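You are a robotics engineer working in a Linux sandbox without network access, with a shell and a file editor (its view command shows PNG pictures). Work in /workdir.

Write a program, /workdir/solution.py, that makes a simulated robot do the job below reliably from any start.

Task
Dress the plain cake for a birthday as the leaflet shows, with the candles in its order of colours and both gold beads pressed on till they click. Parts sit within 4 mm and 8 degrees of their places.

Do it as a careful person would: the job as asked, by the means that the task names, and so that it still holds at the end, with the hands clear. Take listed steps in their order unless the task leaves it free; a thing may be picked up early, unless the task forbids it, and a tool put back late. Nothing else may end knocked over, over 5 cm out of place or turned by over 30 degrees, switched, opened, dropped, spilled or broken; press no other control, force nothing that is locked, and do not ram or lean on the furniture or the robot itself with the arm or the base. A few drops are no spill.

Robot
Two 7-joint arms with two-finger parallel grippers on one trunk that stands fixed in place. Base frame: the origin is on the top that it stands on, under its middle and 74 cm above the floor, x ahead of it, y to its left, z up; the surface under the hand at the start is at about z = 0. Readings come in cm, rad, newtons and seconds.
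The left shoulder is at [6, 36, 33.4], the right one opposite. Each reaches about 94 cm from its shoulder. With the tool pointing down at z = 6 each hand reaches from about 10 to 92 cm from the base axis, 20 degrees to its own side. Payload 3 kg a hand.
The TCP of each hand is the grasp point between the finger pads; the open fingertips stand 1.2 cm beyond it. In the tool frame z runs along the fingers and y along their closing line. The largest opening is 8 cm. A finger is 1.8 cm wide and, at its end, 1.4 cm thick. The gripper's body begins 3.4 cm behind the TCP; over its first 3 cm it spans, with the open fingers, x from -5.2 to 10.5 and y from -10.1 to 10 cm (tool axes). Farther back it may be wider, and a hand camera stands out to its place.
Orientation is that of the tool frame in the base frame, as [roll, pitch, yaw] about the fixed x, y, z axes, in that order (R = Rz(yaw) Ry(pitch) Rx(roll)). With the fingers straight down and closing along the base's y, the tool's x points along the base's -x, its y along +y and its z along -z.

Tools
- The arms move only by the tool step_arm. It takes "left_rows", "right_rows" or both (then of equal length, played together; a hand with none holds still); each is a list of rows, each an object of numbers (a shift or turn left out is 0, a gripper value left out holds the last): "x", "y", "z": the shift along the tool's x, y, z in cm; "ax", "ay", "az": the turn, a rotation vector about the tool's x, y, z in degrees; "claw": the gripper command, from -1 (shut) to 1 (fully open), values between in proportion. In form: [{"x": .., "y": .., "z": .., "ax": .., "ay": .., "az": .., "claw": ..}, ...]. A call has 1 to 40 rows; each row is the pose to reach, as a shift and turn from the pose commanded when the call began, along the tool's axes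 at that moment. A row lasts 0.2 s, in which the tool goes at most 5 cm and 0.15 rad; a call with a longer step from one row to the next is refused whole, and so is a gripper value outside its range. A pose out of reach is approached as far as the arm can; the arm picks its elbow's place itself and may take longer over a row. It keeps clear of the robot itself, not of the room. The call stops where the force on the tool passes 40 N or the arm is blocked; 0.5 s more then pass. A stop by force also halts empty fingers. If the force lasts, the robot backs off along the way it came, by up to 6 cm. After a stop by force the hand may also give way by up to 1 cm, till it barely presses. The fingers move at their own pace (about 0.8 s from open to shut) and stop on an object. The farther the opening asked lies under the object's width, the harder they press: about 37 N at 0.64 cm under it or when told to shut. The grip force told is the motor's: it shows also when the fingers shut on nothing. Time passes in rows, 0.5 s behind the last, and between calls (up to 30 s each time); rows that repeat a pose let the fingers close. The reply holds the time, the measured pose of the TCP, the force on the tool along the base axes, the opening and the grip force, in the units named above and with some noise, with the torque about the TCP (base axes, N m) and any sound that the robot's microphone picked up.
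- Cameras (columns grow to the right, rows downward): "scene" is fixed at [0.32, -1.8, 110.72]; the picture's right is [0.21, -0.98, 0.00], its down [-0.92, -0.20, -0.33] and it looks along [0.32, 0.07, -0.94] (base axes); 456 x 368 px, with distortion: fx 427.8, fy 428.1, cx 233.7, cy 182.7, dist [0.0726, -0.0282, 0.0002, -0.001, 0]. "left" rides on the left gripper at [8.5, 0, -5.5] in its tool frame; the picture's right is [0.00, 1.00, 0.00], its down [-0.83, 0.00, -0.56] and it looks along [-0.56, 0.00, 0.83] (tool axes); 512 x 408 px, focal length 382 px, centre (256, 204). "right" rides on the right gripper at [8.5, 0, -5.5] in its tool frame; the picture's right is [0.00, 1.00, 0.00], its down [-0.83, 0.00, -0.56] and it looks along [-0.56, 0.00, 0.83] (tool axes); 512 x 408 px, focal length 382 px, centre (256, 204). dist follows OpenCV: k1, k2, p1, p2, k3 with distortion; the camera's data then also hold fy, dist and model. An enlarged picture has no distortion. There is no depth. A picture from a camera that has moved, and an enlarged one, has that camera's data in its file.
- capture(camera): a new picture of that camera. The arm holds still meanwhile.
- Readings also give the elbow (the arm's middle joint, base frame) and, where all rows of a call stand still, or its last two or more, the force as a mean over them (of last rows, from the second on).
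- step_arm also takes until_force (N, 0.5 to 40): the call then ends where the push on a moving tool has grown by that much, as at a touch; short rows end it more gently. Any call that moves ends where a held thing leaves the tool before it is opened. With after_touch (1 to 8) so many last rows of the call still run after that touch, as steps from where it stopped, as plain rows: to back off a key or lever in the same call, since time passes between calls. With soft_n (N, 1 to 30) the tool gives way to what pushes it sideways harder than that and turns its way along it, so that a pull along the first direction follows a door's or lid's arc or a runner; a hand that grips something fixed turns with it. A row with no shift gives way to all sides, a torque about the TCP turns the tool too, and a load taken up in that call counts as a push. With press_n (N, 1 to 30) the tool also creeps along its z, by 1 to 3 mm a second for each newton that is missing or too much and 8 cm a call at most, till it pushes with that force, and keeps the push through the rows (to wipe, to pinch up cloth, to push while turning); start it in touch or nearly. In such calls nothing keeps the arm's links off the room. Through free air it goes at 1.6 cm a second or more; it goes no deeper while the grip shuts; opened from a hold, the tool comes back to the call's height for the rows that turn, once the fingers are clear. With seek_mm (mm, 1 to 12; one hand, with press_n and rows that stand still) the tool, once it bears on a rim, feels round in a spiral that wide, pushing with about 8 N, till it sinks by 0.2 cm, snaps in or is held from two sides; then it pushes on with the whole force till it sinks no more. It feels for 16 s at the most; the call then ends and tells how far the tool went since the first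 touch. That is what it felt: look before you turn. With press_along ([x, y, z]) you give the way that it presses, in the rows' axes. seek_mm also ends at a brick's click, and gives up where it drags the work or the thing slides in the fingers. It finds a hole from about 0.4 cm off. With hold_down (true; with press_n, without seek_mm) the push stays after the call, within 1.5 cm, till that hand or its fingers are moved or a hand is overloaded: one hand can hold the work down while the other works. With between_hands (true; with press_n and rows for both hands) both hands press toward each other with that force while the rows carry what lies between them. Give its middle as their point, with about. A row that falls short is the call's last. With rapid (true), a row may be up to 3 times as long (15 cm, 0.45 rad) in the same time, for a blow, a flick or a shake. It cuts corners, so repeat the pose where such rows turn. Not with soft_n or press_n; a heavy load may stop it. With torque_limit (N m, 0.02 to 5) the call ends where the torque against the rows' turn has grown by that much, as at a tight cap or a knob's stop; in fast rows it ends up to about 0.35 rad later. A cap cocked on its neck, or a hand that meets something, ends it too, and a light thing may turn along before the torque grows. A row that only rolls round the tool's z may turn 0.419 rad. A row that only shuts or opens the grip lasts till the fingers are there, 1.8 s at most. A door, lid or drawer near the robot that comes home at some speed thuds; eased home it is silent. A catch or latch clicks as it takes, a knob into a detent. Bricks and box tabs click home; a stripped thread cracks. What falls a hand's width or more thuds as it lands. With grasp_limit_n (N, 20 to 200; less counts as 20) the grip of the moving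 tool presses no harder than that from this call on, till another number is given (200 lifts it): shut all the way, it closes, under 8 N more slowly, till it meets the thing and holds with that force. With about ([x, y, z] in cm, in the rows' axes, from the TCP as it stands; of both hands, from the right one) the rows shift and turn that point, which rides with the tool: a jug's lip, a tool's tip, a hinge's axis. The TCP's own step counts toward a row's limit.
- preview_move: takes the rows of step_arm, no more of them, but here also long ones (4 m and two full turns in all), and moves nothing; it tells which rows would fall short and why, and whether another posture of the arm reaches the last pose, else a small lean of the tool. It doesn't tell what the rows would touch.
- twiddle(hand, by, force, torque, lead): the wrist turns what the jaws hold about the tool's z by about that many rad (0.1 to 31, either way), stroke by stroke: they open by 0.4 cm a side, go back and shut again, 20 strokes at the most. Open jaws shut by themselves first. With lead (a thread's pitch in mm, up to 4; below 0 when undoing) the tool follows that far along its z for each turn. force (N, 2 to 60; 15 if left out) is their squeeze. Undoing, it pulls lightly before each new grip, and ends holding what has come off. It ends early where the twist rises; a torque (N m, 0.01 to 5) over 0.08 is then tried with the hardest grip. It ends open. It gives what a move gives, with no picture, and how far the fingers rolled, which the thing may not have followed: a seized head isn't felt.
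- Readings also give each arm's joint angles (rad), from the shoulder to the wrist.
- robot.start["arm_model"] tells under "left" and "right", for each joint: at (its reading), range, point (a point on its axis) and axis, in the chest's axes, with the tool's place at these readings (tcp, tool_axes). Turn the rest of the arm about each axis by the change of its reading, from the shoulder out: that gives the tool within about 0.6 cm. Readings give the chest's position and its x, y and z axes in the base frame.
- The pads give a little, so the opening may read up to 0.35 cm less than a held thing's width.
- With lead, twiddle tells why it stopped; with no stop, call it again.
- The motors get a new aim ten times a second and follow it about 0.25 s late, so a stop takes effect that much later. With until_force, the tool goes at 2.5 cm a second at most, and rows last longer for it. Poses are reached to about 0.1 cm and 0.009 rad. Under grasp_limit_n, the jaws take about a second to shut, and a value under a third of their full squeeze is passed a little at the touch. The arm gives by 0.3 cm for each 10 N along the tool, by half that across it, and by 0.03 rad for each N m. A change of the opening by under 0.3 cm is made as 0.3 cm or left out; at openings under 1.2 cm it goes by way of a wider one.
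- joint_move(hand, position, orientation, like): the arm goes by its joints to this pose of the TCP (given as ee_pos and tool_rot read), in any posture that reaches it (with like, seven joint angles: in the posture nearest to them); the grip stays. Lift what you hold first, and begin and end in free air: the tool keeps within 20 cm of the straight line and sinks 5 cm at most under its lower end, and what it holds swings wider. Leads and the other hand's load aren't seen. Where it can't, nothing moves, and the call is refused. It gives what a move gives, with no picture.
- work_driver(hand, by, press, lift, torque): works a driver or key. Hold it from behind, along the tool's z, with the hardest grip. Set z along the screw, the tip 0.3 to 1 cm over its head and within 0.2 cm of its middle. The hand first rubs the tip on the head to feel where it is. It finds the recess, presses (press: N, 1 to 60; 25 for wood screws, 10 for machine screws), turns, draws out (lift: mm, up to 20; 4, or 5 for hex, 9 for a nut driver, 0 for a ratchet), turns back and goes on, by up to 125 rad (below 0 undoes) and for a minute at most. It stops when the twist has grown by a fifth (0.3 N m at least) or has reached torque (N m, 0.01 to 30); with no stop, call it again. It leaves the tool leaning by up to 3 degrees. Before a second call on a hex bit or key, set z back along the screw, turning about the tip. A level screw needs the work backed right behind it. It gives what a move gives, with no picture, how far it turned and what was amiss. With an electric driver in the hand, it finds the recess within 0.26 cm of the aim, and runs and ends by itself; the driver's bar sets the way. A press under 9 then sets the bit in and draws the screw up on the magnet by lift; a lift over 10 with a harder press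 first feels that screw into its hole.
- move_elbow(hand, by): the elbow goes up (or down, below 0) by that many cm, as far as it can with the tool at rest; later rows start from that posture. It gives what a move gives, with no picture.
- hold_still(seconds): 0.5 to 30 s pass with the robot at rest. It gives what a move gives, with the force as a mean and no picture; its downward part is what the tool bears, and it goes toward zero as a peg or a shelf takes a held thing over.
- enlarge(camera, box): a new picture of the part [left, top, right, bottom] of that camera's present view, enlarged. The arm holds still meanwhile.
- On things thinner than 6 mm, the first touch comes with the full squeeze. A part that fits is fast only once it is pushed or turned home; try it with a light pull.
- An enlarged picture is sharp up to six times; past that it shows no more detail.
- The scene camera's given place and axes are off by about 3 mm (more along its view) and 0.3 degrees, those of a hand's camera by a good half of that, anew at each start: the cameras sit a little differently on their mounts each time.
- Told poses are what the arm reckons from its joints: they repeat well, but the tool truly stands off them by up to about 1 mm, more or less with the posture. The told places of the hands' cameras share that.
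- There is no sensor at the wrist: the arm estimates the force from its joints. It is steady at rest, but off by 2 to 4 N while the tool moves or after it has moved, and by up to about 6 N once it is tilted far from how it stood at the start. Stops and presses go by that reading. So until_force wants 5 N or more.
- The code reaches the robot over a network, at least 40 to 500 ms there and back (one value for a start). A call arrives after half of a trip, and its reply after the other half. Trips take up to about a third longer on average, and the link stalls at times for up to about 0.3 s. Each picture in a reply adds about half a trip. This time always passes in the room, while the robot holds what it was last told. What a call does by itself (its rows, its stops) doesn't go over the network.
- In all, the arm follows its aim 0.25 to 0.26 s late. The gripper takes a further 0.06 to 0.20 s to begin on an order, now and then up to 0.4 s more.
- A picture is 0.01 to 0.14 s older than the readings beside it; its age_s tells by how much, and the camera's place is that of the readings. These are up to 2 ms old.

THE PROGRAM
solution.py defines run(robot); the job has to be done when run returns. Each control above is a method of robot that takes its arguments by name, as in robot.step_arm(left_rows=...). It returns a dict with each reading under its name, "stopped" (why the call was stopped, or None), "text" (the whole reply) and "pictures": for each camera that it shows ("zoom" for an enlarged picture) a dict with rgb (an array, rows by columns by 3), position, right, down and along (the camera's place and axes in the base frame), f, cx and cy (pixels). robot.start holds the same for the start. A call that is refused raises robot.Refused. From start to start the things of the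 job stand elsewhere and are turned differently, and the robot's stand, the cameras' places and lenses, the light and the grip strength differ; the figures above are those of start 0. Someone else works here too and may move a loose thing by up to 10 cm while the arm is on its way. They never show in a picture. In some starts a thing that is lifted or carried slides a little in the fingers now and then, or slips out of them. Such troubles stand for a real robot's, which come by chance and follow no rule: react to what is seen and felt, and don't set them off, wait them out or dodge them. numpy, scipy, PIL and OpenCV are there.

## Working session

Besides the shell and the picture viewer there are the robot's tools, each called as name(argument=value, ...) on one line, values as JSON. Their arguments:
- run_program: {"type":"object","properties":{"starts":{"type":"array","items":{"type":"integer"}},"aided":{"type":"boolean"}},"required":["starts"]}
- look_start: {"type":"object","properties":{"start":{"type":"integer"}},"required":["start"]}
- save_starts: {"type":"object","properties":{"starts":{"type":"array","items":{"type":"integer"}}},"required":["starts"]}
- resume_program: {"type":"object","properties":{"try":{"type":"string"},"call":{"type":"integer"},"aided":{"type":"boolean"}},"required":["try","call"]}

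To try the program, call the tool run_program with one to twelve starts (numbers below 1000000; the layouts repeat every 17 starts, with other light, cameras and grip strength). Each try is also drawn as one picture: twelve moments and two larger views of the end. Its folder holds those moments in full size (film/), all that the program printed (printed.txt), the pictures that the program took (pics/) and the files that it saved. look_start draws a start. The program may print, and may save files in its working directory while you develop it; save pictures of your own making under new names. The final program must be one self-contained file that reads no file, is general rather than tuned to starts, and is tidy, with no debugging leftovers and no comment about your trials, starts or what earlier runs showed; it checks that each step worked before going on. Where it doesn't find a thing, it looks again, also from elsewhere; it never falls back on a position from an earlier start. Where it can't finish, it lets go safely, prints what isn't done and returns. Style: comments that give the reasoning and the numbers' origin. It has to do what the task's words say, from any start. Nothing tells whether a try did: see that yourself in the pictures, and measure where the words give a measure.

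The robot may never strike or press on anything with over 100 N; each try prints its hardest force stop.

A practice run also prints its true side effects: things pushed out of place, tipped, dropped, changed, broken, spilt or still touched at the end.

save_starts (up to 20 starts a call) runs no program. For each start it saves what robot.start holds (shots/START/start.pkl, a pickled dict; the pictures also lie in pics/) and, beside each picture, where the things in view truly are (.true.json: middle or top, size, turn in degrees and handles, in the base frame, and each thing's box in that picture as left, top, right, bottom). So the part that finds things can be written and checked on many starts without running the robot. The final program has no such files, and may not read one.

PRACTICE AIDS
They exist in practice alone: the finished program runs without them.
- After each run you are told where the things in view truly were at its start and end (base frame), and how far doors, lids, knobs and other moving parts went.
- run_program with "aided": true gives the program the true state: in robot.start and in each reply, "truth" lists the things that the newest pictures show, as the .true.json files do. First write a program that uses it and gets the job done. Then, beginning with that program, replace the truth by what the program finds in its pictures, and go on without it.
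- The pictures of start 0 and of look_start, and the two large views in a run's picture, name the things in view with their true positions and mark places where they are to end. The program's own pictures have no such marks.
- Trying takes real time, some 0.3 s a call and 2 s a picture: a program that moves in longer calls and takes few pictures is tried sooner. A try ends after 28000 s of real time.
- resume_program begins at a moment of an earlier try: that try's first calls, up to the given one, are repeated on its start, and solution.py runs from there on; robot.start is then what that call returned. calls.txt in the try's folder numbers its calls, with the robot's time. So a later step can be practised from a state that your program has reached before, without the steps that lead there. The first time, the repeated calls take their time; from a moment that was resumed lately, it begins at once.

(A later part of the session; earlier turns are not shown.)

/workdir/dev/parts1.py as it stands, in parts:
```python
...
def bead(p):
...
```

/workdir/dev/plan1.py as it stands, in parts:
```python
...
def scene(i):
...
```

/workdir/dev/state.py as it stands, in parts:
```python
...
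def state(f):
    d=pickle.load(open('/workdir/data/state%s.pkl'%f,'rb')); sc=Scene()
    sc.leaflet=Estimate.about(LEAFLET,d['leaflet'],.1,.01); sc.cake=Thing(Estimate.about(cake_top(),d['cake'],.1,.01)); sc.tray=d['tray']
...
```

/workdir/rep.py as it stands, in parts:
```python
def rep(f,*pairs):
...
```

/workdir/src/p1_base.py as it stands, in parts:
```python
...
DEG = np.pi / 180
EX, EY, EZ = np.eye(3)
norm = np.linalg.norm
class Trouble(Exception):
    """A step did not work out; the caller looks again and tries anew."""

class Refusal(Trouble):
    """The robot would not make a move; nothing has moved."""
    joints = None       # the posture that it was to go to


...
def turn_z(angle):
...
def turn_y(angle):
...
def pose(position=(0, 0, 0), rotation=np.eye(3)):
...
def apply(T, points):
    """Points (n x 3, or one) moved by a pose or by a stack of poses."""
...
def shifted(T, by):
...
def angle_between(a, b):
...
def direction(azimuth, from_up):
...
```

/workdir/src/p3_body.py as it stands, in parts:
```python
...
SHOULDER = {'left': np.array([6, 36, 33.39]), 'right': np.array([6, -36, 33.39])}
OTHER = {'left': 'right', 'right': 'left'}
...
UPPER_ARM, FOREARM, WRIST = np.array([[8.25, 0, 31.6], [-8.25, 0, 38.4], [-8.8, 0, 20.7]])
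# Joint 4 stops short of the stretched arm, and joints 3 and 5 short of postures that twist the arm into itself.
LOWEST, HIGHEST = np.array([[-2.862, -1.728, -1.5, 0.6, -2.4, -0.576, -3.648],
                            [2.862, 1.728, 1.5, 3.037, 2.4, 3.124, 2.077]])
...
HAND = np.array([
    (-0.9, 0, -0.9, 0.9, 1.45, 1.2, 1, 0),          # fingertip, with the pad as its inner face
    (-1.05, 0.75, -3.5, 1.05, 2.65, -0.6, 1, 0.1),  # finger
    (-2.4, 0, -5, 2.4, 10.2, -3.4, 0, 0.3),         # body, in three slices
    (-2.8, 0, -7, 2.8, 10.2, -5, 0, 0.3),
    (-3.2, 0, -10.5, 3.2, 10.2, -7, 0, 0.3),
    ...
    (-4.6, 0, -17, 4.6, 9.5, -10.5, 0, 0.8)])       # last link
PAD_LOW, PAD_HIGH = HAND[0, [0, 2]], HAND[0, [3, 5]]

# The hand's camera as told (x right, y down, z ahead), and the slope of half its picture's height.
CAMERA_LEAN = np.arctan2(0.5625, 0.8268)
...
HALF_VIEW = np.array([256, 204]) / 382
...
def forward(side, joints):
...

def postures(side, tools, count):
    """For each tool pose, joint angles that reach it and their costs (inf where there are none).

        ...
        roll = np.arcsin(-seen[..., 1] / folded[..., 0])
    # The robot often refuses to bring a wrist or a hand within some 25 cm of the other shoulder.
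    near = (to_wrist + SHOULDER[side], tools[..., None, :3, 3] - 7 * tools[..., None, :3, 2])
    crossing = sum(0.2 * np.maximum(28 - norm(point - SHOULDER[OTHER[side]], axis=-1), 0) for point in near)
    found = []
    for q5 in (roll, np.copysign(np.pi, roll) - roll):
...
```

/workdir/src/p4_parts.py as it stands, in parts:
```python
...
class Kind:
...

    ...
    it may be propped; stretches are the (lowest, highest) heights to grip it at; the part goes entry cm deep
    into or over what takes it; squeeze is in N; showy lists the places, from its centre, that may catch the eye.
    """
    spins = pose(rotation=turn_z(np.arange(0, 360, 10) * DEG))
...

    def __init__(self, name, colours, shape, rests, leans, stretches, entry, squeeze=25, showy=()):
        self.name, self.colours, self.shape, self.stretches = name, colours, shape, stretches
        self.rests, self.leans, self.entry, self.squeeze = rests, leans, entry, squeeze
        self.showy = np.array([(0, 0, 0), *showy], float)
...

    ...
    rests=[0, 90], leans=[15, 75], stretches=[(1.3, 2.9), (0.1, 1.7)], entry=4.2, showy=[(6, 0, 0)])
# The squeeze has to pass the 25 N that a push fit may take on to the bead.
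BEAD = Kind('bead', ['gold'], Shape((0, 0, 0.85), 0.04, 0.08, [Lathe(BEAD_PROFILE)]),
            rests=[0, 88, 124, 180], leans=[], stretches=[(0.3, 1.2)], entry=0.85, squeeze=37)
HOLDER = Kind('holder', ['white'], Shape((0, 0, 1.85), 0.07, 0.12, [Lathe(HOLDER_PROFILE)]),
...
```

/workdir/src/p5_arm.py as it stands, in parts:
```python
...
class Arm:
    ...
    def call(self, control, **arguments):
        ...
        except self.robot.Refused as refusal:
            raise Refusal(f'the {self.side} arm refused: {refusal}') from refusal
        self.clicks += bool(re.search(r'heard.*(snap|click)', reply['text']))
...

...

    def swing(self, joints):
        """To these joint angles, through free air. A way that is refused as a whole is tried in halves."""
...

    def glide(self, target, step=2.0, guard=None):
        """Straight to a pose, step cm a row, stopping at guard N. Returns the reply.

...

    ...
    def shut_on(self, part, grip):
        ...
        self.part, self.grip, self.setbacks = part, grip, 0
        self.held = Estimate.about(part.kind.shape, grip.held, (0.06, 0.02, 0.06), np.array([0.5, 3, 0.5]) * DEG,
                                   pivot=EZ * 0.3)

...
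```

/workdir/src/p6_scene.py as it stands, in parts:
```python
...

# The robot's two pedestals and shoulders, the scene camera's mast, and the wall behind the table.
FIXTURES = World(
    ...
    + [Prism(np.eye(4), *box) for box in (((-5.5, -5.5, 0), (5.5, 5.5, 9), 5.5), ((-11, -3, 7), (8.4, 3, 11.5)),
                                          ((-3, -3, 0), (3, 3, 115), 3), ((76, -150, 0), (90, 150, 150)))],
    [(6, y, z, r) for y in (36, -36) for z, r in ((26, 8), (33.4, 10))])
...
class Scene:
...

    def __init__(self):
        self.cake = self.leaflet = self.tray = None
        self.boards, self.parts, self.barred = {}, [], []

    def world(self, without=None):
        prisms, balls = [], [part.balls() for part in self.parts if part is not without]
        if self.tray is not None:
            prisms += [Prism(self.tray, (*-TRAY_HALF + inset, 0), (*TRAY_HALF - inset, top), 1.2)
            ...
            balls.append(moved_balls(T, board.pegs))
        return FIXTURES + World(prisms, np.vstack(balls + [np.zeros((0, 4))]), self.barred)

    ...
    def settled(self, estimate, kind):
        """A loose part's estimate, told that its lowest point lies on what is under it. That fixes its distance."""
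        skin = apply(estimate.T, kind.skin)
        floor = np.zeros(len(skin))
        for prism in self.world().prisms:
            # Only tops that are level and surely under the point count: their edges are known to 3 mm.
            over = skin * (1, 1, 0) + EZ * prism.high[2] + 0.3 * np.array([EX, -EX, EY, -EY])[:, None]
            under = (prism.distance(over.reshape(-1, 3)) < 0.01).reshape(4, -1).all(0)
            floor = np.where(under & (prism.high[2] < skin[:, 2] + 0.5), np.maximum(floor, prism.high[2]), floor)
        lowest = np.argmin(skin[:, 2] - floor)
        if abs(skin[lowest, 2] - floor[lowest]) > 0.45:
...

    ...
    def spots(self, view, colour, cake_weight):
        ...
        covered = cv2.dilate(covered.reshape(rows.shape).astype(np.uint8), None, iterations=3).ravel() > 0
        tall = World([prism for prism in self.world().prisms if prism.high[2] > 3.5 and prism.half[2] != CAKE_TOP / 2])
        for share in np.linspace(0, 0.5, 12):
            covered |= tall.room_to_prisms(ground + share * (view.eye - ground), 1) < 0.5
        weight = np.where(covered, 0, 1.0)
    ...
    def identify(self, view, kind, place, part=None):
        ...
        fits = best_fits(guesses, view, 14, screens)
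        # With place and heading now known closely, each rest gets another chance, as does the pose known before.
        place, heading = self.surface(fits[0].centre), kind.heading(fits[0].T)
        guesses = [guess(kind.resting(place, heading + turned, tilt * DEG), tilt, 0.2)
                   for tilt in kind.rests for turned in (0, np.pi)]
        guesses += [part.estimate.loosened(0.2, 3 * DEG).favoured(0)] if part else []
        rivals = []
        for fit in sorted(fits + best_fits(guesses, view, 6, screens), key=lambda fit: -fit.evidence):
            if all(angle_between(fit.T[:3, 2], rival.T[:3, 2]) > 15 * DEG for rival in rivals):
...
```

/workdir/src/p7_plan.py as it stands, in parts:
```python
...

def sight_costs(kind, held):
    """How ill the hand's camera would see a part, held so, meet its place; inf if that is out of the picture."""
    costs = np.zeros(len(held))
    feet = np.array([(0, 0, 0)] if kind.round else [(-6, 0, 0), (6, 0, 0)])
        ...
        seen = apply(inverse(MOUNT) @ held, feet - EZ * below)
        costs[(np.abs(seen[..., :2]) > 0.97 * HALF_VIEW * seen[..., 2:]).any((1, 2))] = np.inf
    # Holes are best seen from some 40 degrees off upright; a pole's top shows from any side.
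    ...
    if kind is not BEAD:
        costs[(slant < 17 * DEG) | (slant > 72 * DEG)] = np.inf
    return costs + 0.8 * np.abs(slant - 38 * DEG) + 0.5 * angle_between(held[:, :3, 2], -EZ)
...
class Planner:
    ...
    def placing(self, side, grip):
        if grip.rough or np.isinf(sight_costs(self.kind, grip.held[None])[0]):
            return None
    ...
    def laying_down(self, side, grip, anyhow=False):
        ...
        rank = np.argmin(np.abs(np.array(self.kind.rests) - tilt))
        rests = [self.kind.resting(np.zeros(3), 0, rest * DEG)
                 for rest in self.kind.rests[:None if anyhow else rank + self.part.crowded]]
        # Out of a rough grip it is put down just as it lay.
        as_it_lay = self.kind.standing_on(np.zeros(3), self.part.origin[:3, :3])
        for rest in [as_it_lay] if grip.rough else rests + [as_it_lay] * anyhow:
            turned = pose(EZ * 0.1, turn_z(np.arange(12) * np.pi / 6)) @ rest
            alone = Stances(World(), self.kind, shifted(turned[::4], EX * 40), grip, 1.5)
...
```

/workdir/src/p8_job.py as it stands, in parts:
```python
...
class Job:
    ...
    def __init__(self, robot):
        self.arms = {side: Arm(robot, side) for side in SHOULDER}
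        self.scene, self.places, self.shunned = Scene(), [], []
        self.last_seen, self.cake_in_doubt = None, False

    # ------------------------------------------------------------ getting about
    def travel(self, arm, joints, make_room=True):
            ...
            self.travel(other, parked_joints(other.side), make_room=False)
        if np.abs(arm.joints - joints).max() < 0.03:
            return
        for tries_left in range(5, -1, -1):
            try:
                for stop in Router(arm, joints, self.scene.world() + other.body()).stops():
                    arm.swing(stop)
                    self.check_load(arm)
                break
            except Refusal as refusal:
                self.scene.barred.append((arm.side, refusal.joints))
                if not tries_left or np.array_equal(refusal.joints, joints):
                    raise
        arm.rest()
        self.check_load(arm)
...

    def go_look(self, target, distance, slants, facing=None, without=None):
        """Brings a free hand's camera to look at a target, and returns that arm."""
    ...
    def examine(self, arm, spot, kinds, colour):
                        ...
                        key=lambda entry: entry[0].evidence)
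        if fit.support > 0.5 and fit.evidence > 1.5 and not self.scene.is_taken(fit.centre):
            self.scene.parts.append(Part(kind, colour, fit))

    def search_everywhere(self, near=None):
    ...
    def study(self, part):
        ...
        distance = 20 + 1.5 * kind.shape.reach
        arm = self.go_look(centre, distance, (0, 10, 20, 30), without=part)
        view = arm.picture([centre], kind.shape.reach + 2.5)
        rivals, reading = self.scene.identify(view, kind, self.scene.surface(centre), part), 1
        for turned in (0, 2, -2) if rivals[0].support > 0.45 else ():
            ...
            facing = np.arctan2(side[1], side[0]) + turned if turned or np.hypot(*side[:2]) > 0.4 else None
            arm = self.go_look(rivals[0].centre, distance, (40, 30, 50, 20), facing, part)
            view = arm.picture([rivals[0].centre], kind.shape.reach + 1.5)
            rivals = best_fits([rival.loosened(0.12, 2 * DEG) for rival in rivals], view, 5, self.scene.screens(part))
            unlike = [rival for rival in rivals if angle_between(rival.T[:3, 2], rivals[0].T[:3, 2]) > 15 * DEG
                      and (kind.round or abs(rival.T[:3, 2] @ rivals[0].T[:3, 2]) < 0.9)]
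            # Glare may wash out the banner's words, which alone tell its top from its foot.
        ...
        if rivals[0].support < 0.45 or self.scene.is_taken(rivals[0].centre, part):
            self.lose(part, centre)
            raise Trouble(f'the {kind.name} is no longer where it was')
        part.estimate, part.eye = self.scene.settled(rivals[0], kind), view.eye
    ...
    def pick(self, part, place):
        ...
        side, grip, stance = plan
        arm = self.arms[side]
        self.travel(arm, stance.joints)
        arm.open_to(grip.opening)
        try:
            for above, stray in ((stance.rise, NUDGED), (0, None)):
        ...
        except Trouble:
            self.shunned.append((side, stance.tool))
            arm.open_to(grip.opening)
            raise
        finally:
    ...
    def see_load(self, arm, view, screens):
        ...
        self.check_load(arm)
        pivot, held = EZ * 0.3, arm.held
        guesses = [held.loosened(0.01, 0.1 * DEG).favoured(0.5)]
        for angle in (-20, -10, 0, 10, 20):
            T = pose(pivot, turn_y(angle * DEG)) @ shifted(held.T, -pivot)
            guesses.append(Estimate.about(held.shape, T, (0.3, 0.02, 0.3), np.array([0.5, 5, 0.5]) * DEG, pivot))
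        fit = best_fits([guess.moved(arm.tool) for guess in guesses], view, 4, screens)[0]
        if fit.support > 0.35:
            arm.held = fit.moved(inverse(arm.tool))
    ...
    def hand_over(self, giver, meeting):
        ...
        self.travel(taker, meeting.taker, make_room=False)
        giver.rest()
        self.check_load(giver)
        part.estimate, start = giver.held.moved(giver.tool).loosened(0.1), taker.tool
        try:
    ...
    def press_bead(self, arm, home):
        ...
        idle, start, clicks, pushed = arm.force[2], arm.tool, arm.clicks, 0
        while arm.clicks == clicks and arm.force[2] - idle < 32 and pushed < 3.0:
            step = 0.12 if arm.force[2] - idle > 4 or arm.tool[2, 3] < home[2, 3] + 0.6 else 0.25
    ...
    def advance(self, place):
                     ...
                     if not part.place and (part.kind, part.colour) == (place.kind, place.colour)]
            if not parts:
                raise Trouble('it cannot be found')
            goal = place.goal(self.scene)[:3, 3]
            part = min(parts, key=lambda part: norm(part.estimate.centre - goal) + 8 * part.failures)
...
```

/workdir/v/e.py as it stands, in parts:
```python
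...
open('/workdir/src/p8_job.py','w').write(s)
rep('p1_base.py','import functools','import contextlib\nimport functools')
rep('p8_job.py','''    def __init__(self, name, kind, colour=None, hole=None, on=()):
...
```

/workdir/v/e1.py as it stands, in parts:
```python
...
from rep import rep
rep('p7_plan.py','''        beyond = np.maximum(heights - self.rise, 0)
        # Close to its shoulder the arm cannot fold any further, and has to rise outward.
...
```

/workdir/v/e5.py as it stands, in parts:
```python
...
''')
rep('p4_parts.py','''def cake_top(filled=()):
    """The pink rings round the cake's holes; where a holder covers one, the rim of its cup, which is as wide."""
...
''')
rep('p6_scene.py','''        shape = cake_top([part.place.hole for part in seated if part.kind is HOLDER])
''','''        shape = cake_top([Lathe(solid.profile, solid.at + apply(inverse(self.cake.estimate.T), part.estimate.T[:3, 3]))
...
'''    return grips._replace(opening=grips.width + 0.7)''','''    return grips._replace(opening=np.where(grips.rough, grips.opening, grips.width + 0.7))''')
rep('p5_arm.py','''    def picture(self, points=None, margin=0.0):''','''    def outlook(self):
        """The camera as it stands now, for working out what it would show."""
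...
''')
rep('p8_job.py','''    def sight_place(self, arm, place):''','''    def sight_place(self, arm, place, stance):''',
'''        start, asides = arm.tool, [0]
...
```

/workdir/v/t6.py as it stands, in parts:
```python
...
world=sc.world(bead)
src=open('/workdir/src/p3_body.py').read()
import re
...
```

```bash
cd /workdir && cat > v/e2.py <<'E'
import sys; sys.path.insert(0,'/workdir')
from rep import rep
rep('p1_base.py','''class Refusal(Trouble):
    """The robot would not make a move; nothing has moved."""
    joints = None       # the posture that it was to go to
''','''class Blocked(Trouble):
    """An arm could not get to, or past, a posture."""

    def __init__(self, side, joints):
        super().__init__(f'the {side} arm cannot get there')
        self.side, self.joints = side, joints
''')
rep('p3_body.py','''# Joint 4 stops short of the stretched arm, and joints 3 and 5 short of postures that twist the arm into itself.
LOWEST, HIGHEST = np.array([[-2.862, -1.728, -1.5,''','''# Joint 4 stops short of the stretched arm, and joints 2, 3 and 5 short of postures that bring the arm near itself.
LOWEST, HIGHEST = np.array([[-2.862, -0.95, -1.5,''',
'''    # The robot often refuses to bring a wrist or a hand within some 25 cm of the other shoulder.
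    near = (to_wrist + SHOULDER[side], tools[..., None, :3, 3] - 7 * tools[..., None, :3, 2])
    crossing = sum(0.2 * np.maximum(28 - norm(point - SHOULDER[OTHER[side]], axis=-1), 0) for point in near)
''','''    # The robot keeps a wrist some 25 cm, and the last link some 21 cm, off the other arm's shoulder.
    near = ((to_wrist + SHOULDER[side], 28), (tools[..., None, :3, 3] - 18 * tools[..., None, :3, 2], 25))
    crossing = sum(0.5 * np.maximum(least - norm(point - SHOULDER[OTHER[side]], axis=-1), 0) for point, least in near)
''','''def postures(side, tools, count):''','''def apart(side, a, b):
    """How far any part of an arm in one posture is from where it is in another."""
    tools, balls = forward(side, np.array([a, b]))
    points = np.concatenate([balls[..., :3], apply(tools, [10 * EX, 10 * EY, -10 * EY])], 1)
    return norm(points[0] - points[1], axis=1).max()


def postures(side, tools, count):''')
rep('p4_parts.py','''    into or over what takes it; squeeze is in N; showy lists the places, from its centre, that may catch the eye.
''','''    into or over what takes it; squeeze is in N; showy lists the places, from its centre, that may catch the eye;
    swivel is how many degrees it is expected to turn between the pads.
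''','''entry, squeeze=25, showy=()):''','''entry, squeeze=25, showy=(), swivel=3):''',
'''self.squeeze = rests, leans, entry, squeeze''','''self.squeeze, self.swivel = rests, leans, entry, squeeze, swivel''',
'''# The squeeze has to pass the 25 N that a push fit may take on to the bead.
''','''# The squeeze has to pass the 25 N that a push fit may take on to the bead. Gripped so hard it hardly turns, and it is
# so round that a picture would not tell.
''','entry=0.85, squeeze=37)','entry=0.85, squeeze=37, swivel=0.3)')
rep('p5_arm.py','''            raise Refusal(f'the {self.side} arm refused: {refusal}') from refusal''',
'''            raise Trouble(f'the {self.side} arm refused: {refusal}') from refusal''')
s=open('/workdir/src/p5_arm.py').read()
a,b=s.index('    def swing('),s.index('    def glide(')
s=s[:a]+'''    def joint_move(self, joints):
        """Returns the reply, or None if the robot refuses."""
        tool = forward(self.side, joints)[0]
        with contextlib.suppress(Trouble):
            return self.call(self.robot.joint_move, hand=self.side, like=joints.tolist(), position=tool[:3, 3].tolist(),
                             orientation=Rotation.from_matrix(tool[:3, :3]).as_euler('xyz').tolist())
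        return None

    def swing(self, joints):
        """To these joint angles, through free air. A way that is refused as a whole is tried in halves."""
        start, reply = self.joints, self.joint_move(joints)
        if reply is None and apart(self.side, start, joints) > 12:
            self.swing((start + joints) / 2)
            return self.swing(joints)
        # Rows may come closer to the robot itself than a move by the joints, but the arm then picks its own posture.
        reply = reply or self.glide(forward(self.side, joints)[0], guard=12)
        if 'left the tool' in (reply['stopped'] or ''):
            raise Trouble(f'the {self.side} hand has lost hold')
        if reply['stopped']:
            joints = self.joints
            self.joint_move(start)
        if reply['stopped'] or apart(self.side, self.joints, joints) > 4:
            raise Blocked(self.side, joints)

    def is_at(self, tool):
        return norm(apply(self.tool - tool, 8 * np.eye(3)), axis=1).max() < 0.8

'''+s[b:]
s=s.replace('''        self.held = Estimate.about(part.kind.shape, grip.held, (0.06, 0.02, 0.06), np.array([0.5, 3, 0.5]) * DEG,
                                   pivot=EZ * 0.3)''','''        self.held = Estimate.about(part.kind.shape, grip.held, (0.06, 0.02, 0.06),
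                                   np.array([0.5, part.kind.swivel, 0.5]) * DEG, PADS)''')
open('/workdir/src/p5_arm.py','w').write(s)
rep('p3_body.py','''PAD_LOW, PAD_HIGH = HAND[0, [0, 2]], HAND[0, [3, 5]]
''','''PAD_LOW, PAD_HIGH = HAND[0, [0, 2]], HAND[0, [3, 5]]
PADS = EZ * 0.3     # the middle of the pads, about which a held part turns
''')
rep('p6_scene.py','''# The robot's two pedestals and shoulders, the scene camera's mast, and the wall behind the table.''',
'''# The robot's two pedestals and shoulders, and the mast between them.''',
'''                                          ((-3, -3, 0), (3, 3, 115), 3), ((76, -150, 0), (90, 150, 150)))],''',
'''                                          ((-3, -3, 0), (3, 3, 115), 3))],''',
'''    def __init__(self):
        self.cake = self.leaflet = self.tray = None
        self.boards, self.parts, self.barred = {}, [], []

    def world(self, without=None):
        prisms, balls = [], [part.balls() for part in self.parts if part is not without]
''','''    def __init__(self, camera):
        self.cake = self.leaflet = self.tray = None
        self.camera, self.boards, self.parts, self.barred = camera, {}, [], []

    def world(self, without=None):
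        # The leaflet's stand nearly touches the wall, 13 cm behind the sheet's middle.
        wall = self.leaflet.centre[0] + 12 if self.leaflet else 64
        prisms = [Prism(np.eye(4), (wall, -150, 0), (wall + 30, 150, 150))]
        balls = [(*self.camera, 7)] + [part.balls() for part in self.parts if part is not without]
''','''np.vstack(balls + [np.zeros((0, 4))]), self.barred)''','''np.vstack(balls), self.barred)''',
'''        """A loose part's estimate, told that its lowest point lies on what is under it. That fixes its distance."""
''','''        """A loose part's estimate, told that its lowest point lies on what is under it. That fixes its distance."""
        tilt = angle_between(estimate.T[:3, 2], EZ)
        rest = min(np.array(kind.rests) * DEG, key=lambda rest: abs(rest - tilt))
        # A bead shows its tilt only to some 5 degrees, but it has few ways to rest.
        if kind is BEAD and abs(rest - tilt) < 12 * DEG:
            R = turn_z(kind.heading(estimate.T)) @ turn_y(rest)
            estimate = Estimate.about(kind.shape, pose(estimate.centre - R @ kind.shape.centre, R), (0.04, 0.04, 0.15),
                                      np.array([0.3, 0.3, 2]) * DEG)
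''','''        tall = World([prism for prism in self.world().prisms if prism.high[2] > 3.5 and prism.half[2] != CAKE_TOP / 2])
''','''        tall = World([prism for prism in self.world().prisms
                      if prism in FIXTURES.prisms or prism.high[2] > 3.5 and prism.half[2] != CAKE_TOP / 2])
''','''        # With place and heading now known closely, each rest gets another chance, as does the pose known before.
        place, heading = self.surface(fits[0].centre), kind.heading(fits[0].T)
        guesses = [guess(kind.resting(place, heading + turned, tilt * DEG), tilt, 0.2)
                   for tilt in kind.rests for turned in (0, np.pi)]
''','''        # With place and heading now known closely, each rest gets another chance, as does the pose known before.
        # A long part's sides agree wherever it is laid along its length, so it is tried all along.
        place, heading = self.surface(fits[0].centre), kind.heading(fits[0].T)
        slides = np.arange(-4, 4.1, 0.8) if kind.shape.reach > 3 else [0]
        guesses = [guess(kind.resting(place + slide * direction(heading, np.pi / 2), heading + turned, tilt * DEG),
                         tilt, 0.2) for tilt in kind.rests for turned in (0, np.pi) for slide in slides]
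''')
rep('p7_plan.py','''def sight_costs(kind, held):
    """How ill the hand's camera would see a part, held so, meet its place; inf if that is out of the picture."""
''','''def sight_costs(kind, held, spare=1):
    """How ill the hand's camera would see a part, held so, meet its place; inf if that is out of the picture.

    A grip is chosen with something to spare, since the part will not sit in it quite as planned.
    """
''','0.97 * HALF_VIEW','(1.02 - 0.05 * spare) * HALF_VIEW',
'costs[(slant < 17 * DEG) | (slant > 72 * DEG)] = np.inf','costs[np.abs(slant - 45 * DEG) > (36 - 8 * spare) * DEG] = np.inf',
'np.isinf(sight_costs(self.kind, grip.held[None])[0])','np.isinf(sight_costs(self.kind, grip.held[None], spare=0)[0])',
'''        rests = [self.kind.resting(np.zeros(3), 0, rest * DEG)
                 for rest in self.kind.rests[:None if anyhow else rank + self.part.crowded]]
        # Out of a rough grip it is put down just as it lay.
        as_it_lay = self.kind.standing_on(np.zeros(3), self.part.origin[:3, :3])
        for rest in [as_it_lay] if grip.rough else rests + [as_it_lay] * anyhow:
''','''        # If it has to go down anyhow, it is let go as near to lying as the grip allows, so that it tips only a little.
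        tilts = self.kind.rests + [65, 45, 25, 0] if anyhow else self.kind.rests[:rank + self.part.crowded]
        rests = [self.kind.resting(np.zeros(3), 0, tilt * DEG) for tilt in tilts]
        # Out of a rough grip it is put down just as it lay.
        as_it_lay = self.kind.standing_on(np.zeros(3), self.part.origin[:3, :3])
        for rest in [as_it_lay] if grip.rough else rests + [as_it_lay] * anyhow:
''')
rep('p8_job.py','''        self.scene, self.places, self.shunned = Scene(), [], []
        self.last_seen, self.cake_in_doubt = None, False
''','''        self.scene, self.places = Scene(robot.start['pictures']['scene']['position']), []
        self.shunned = []       # the (side, tool pose) pairs that have been tried for the present place
        self.refuted = []       # the (kind, centre) pairs of finds that a closer look has not borne out
        self.last_seen, self.cake_in_doubt = None, False
''','''        if np.abs(arm.joints - joints).max() < 0.03:
            return
        for tries_left in range(5, -1, -1):
            try:
                for stop in Router(arm, joints, self.scene.world() + other.body()).stops():
                    arm.swing(stop)
                    self.check_load(arm)
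                break
            except Refusal as refusal:
                self.scene.barred.append((arm.side, refusal.joints))
                if not tries_left or np.array_equal(refusal.joints, joints):
                    raise
''','''        if apart(arm.side, arm.joints, joints) < 1:
            return
        for tries_left in range(5, -1, -1):
            try:
                for stop in Router(arm, joints, self.scene.world() + other.body()).stops():
                    arm.swing(stop)
                    self.check_load(arm)
                break
            except Blocked as blocked:
                if arm.is_at(forward(arm.side, joints)[0]):
                    break
                self.scene.barred.append((arm.side, blocked.joints))
                if not tries_left or not self.scene.world().allows(arm.side, joints):
                    raise
''','''        if fit.support > 0.5 and fit.evidence > 1.5 and not self.scene.is_taken(fit.centre):
            self.scene.parts.append(Part(kind, colour, fit))
''','''        # From above, a holder has much the outline of a bead. A banner is too thin to show its colour, but unique.
        inside = apply(fit.T, 0.7 * kind.skin + 0.3 * kind.shape.centre)
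        coloured = nearest_colour(tint_at(view, inside), (*kind.colours, 'white', 'wood', 'teal')) == colour
        known = self.scene.is_taken(fit.centre) or any(k is kind and norm(at - fit.centre) < 2 for k, at in self.refuted)
        if fit.support > 0.5 and fit.evidence > 1.5 and (coloured or kind is BANNER) and not known:
            self.scene.parts.append(Part(kind, colour, fit))
''','''        arm = self.go_look(centre, distance, (0, 10, 20, 30), without=part)
        view = arm.picture([centre], kind.shape.reach + 2.5)
''','''        try:
            arm = self.go_look(centre, distance, (0, 10, 20, 30, 45), without=part)
        except Trouble:
            self.refute(part)
            raise
        view = arm.picture([centre], kind.shape.reach + 2.5)
''','''            arm = self.go_look(rivals[0].centre, distance, (40, 30, 50, 20), facing, part)
''','''            try:
                arm = self.go_look(rivals[0].centre, distance, (40, 30, 50, 20), facing, part)
            except Trouble:
                continue
''','''            self.lose(part, centre)
            raise Trouble(f'the {kind.name} is no longer where it was')''','''            self.refute(part)
            raise Trouble(f'the {kind.name} is no longer where it was')''',
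'''    def go_look(self''','''    def refute(self, part):
        """A part has been moved, or it never was one. Others are looked for before the same find counts again."""
        self.refuted.append((part.kind, part.estimate.centre))
        self.lose(part, part.estimate.centre)

    def go_look(self''',
'''            if not parts:
                raise Trouble('it cannot be found')''','''            if not parts:
                self.refuted.clear()
                raise Trouble('it cannot be found')''',
'''        arm = self.arms[side]
        self.travel(arm, stance.joints)
''','''        arm = self.arms[side]
        self.shunned.append((side, stance.tool))
        self.travel(arm, stance.joints)
''','''            self.shunned.append((side, stance.tool))
            arm.open_to(grip.opening)
            raise''','''            arm.open_to(grip.opening)
            raise''',
'''        pivot, held = EZ * 0.3, arm.held
        guesses = [held.loosened(0.01, 0.1 * DEG).favoured(0.5)]
        for angle in (-20, -10, 0, 10, 20):
            T = pose(pivot, turn_y(angle * DEG)) @ shifted(held.T, -pivot)
            guesses.append(Estimate.about(held.shape, T, (0.3, 0.02, 0.3), np.array([0.5, 5, 0.5]) * DEG, pivot))
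        fit = best_fits([guess.moved(arm.tool) for guess in guesses], view, 4, screens)[0]
''','''        held, swivel = arm.held, arm.part.kind.swivel * DEG
        guesses = [held.loosened(0.01, 0.1 * DEG).favoured(0.5)]
        # It slides out of the fingers or along its own axis, at most by the pads' length. The less, the likelier.
        slides = [0 * EZ] + [way * far for way in (EZ, held.T[:3, 2], -held.T[:3, 2]) for far in (0.8, 1.6)]
        for slide, step in itertools.product(slides, range(-4, 5)):
            T = pose(PADS + slide, turn_y(3.3 * step * swivel)) @ shifted(held.T, -PADS)
            guess = Estimate.about(held.shape, T, (0.3, 0.02, 0.3), (0.5 * DEG, 1.7 * swivel, 0.5 * DEG), PADS)
            guesses.append(guess.favoured(-0.2 * norm(slide) - 0.05 * abs(step)))
        fit = best_fits([guess.moved(arm.tool) for guess in guesses], view, 8, screens)[0]
''','''        giver.rest()
        self.check_load(giver)
        part.estimate''','''        giver.rest()
        self.see_load(giver, giver.picture(), [taker.screen()])
        part.estimate''','pushed < 3.0','pushed < 3.6')
E
python3 v/e2.py && sed -i 's/sc=Scene()/sc=Scene((0,0,110))/' dev/state.py && grep -n Refusal src/* dev/hooks.py
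```

```text
(no output)
```

```bash
cd /workdir; ls; wc -l src/*
```

```text
build.py
data
dev
last.sh
mont.py
pics
rep.py
runs
shots
solution.py
src
start0
v
    93 src/p1_base.py
   342 src/p2_fit.py
   230 src/p3_body.py
   261 src/p4_parts.py
   176 src/p5_arm.py
   304 src/p6_scene.py
   424 src/p7_plan.py
   575 src/p8_job.py
  2405 total
```

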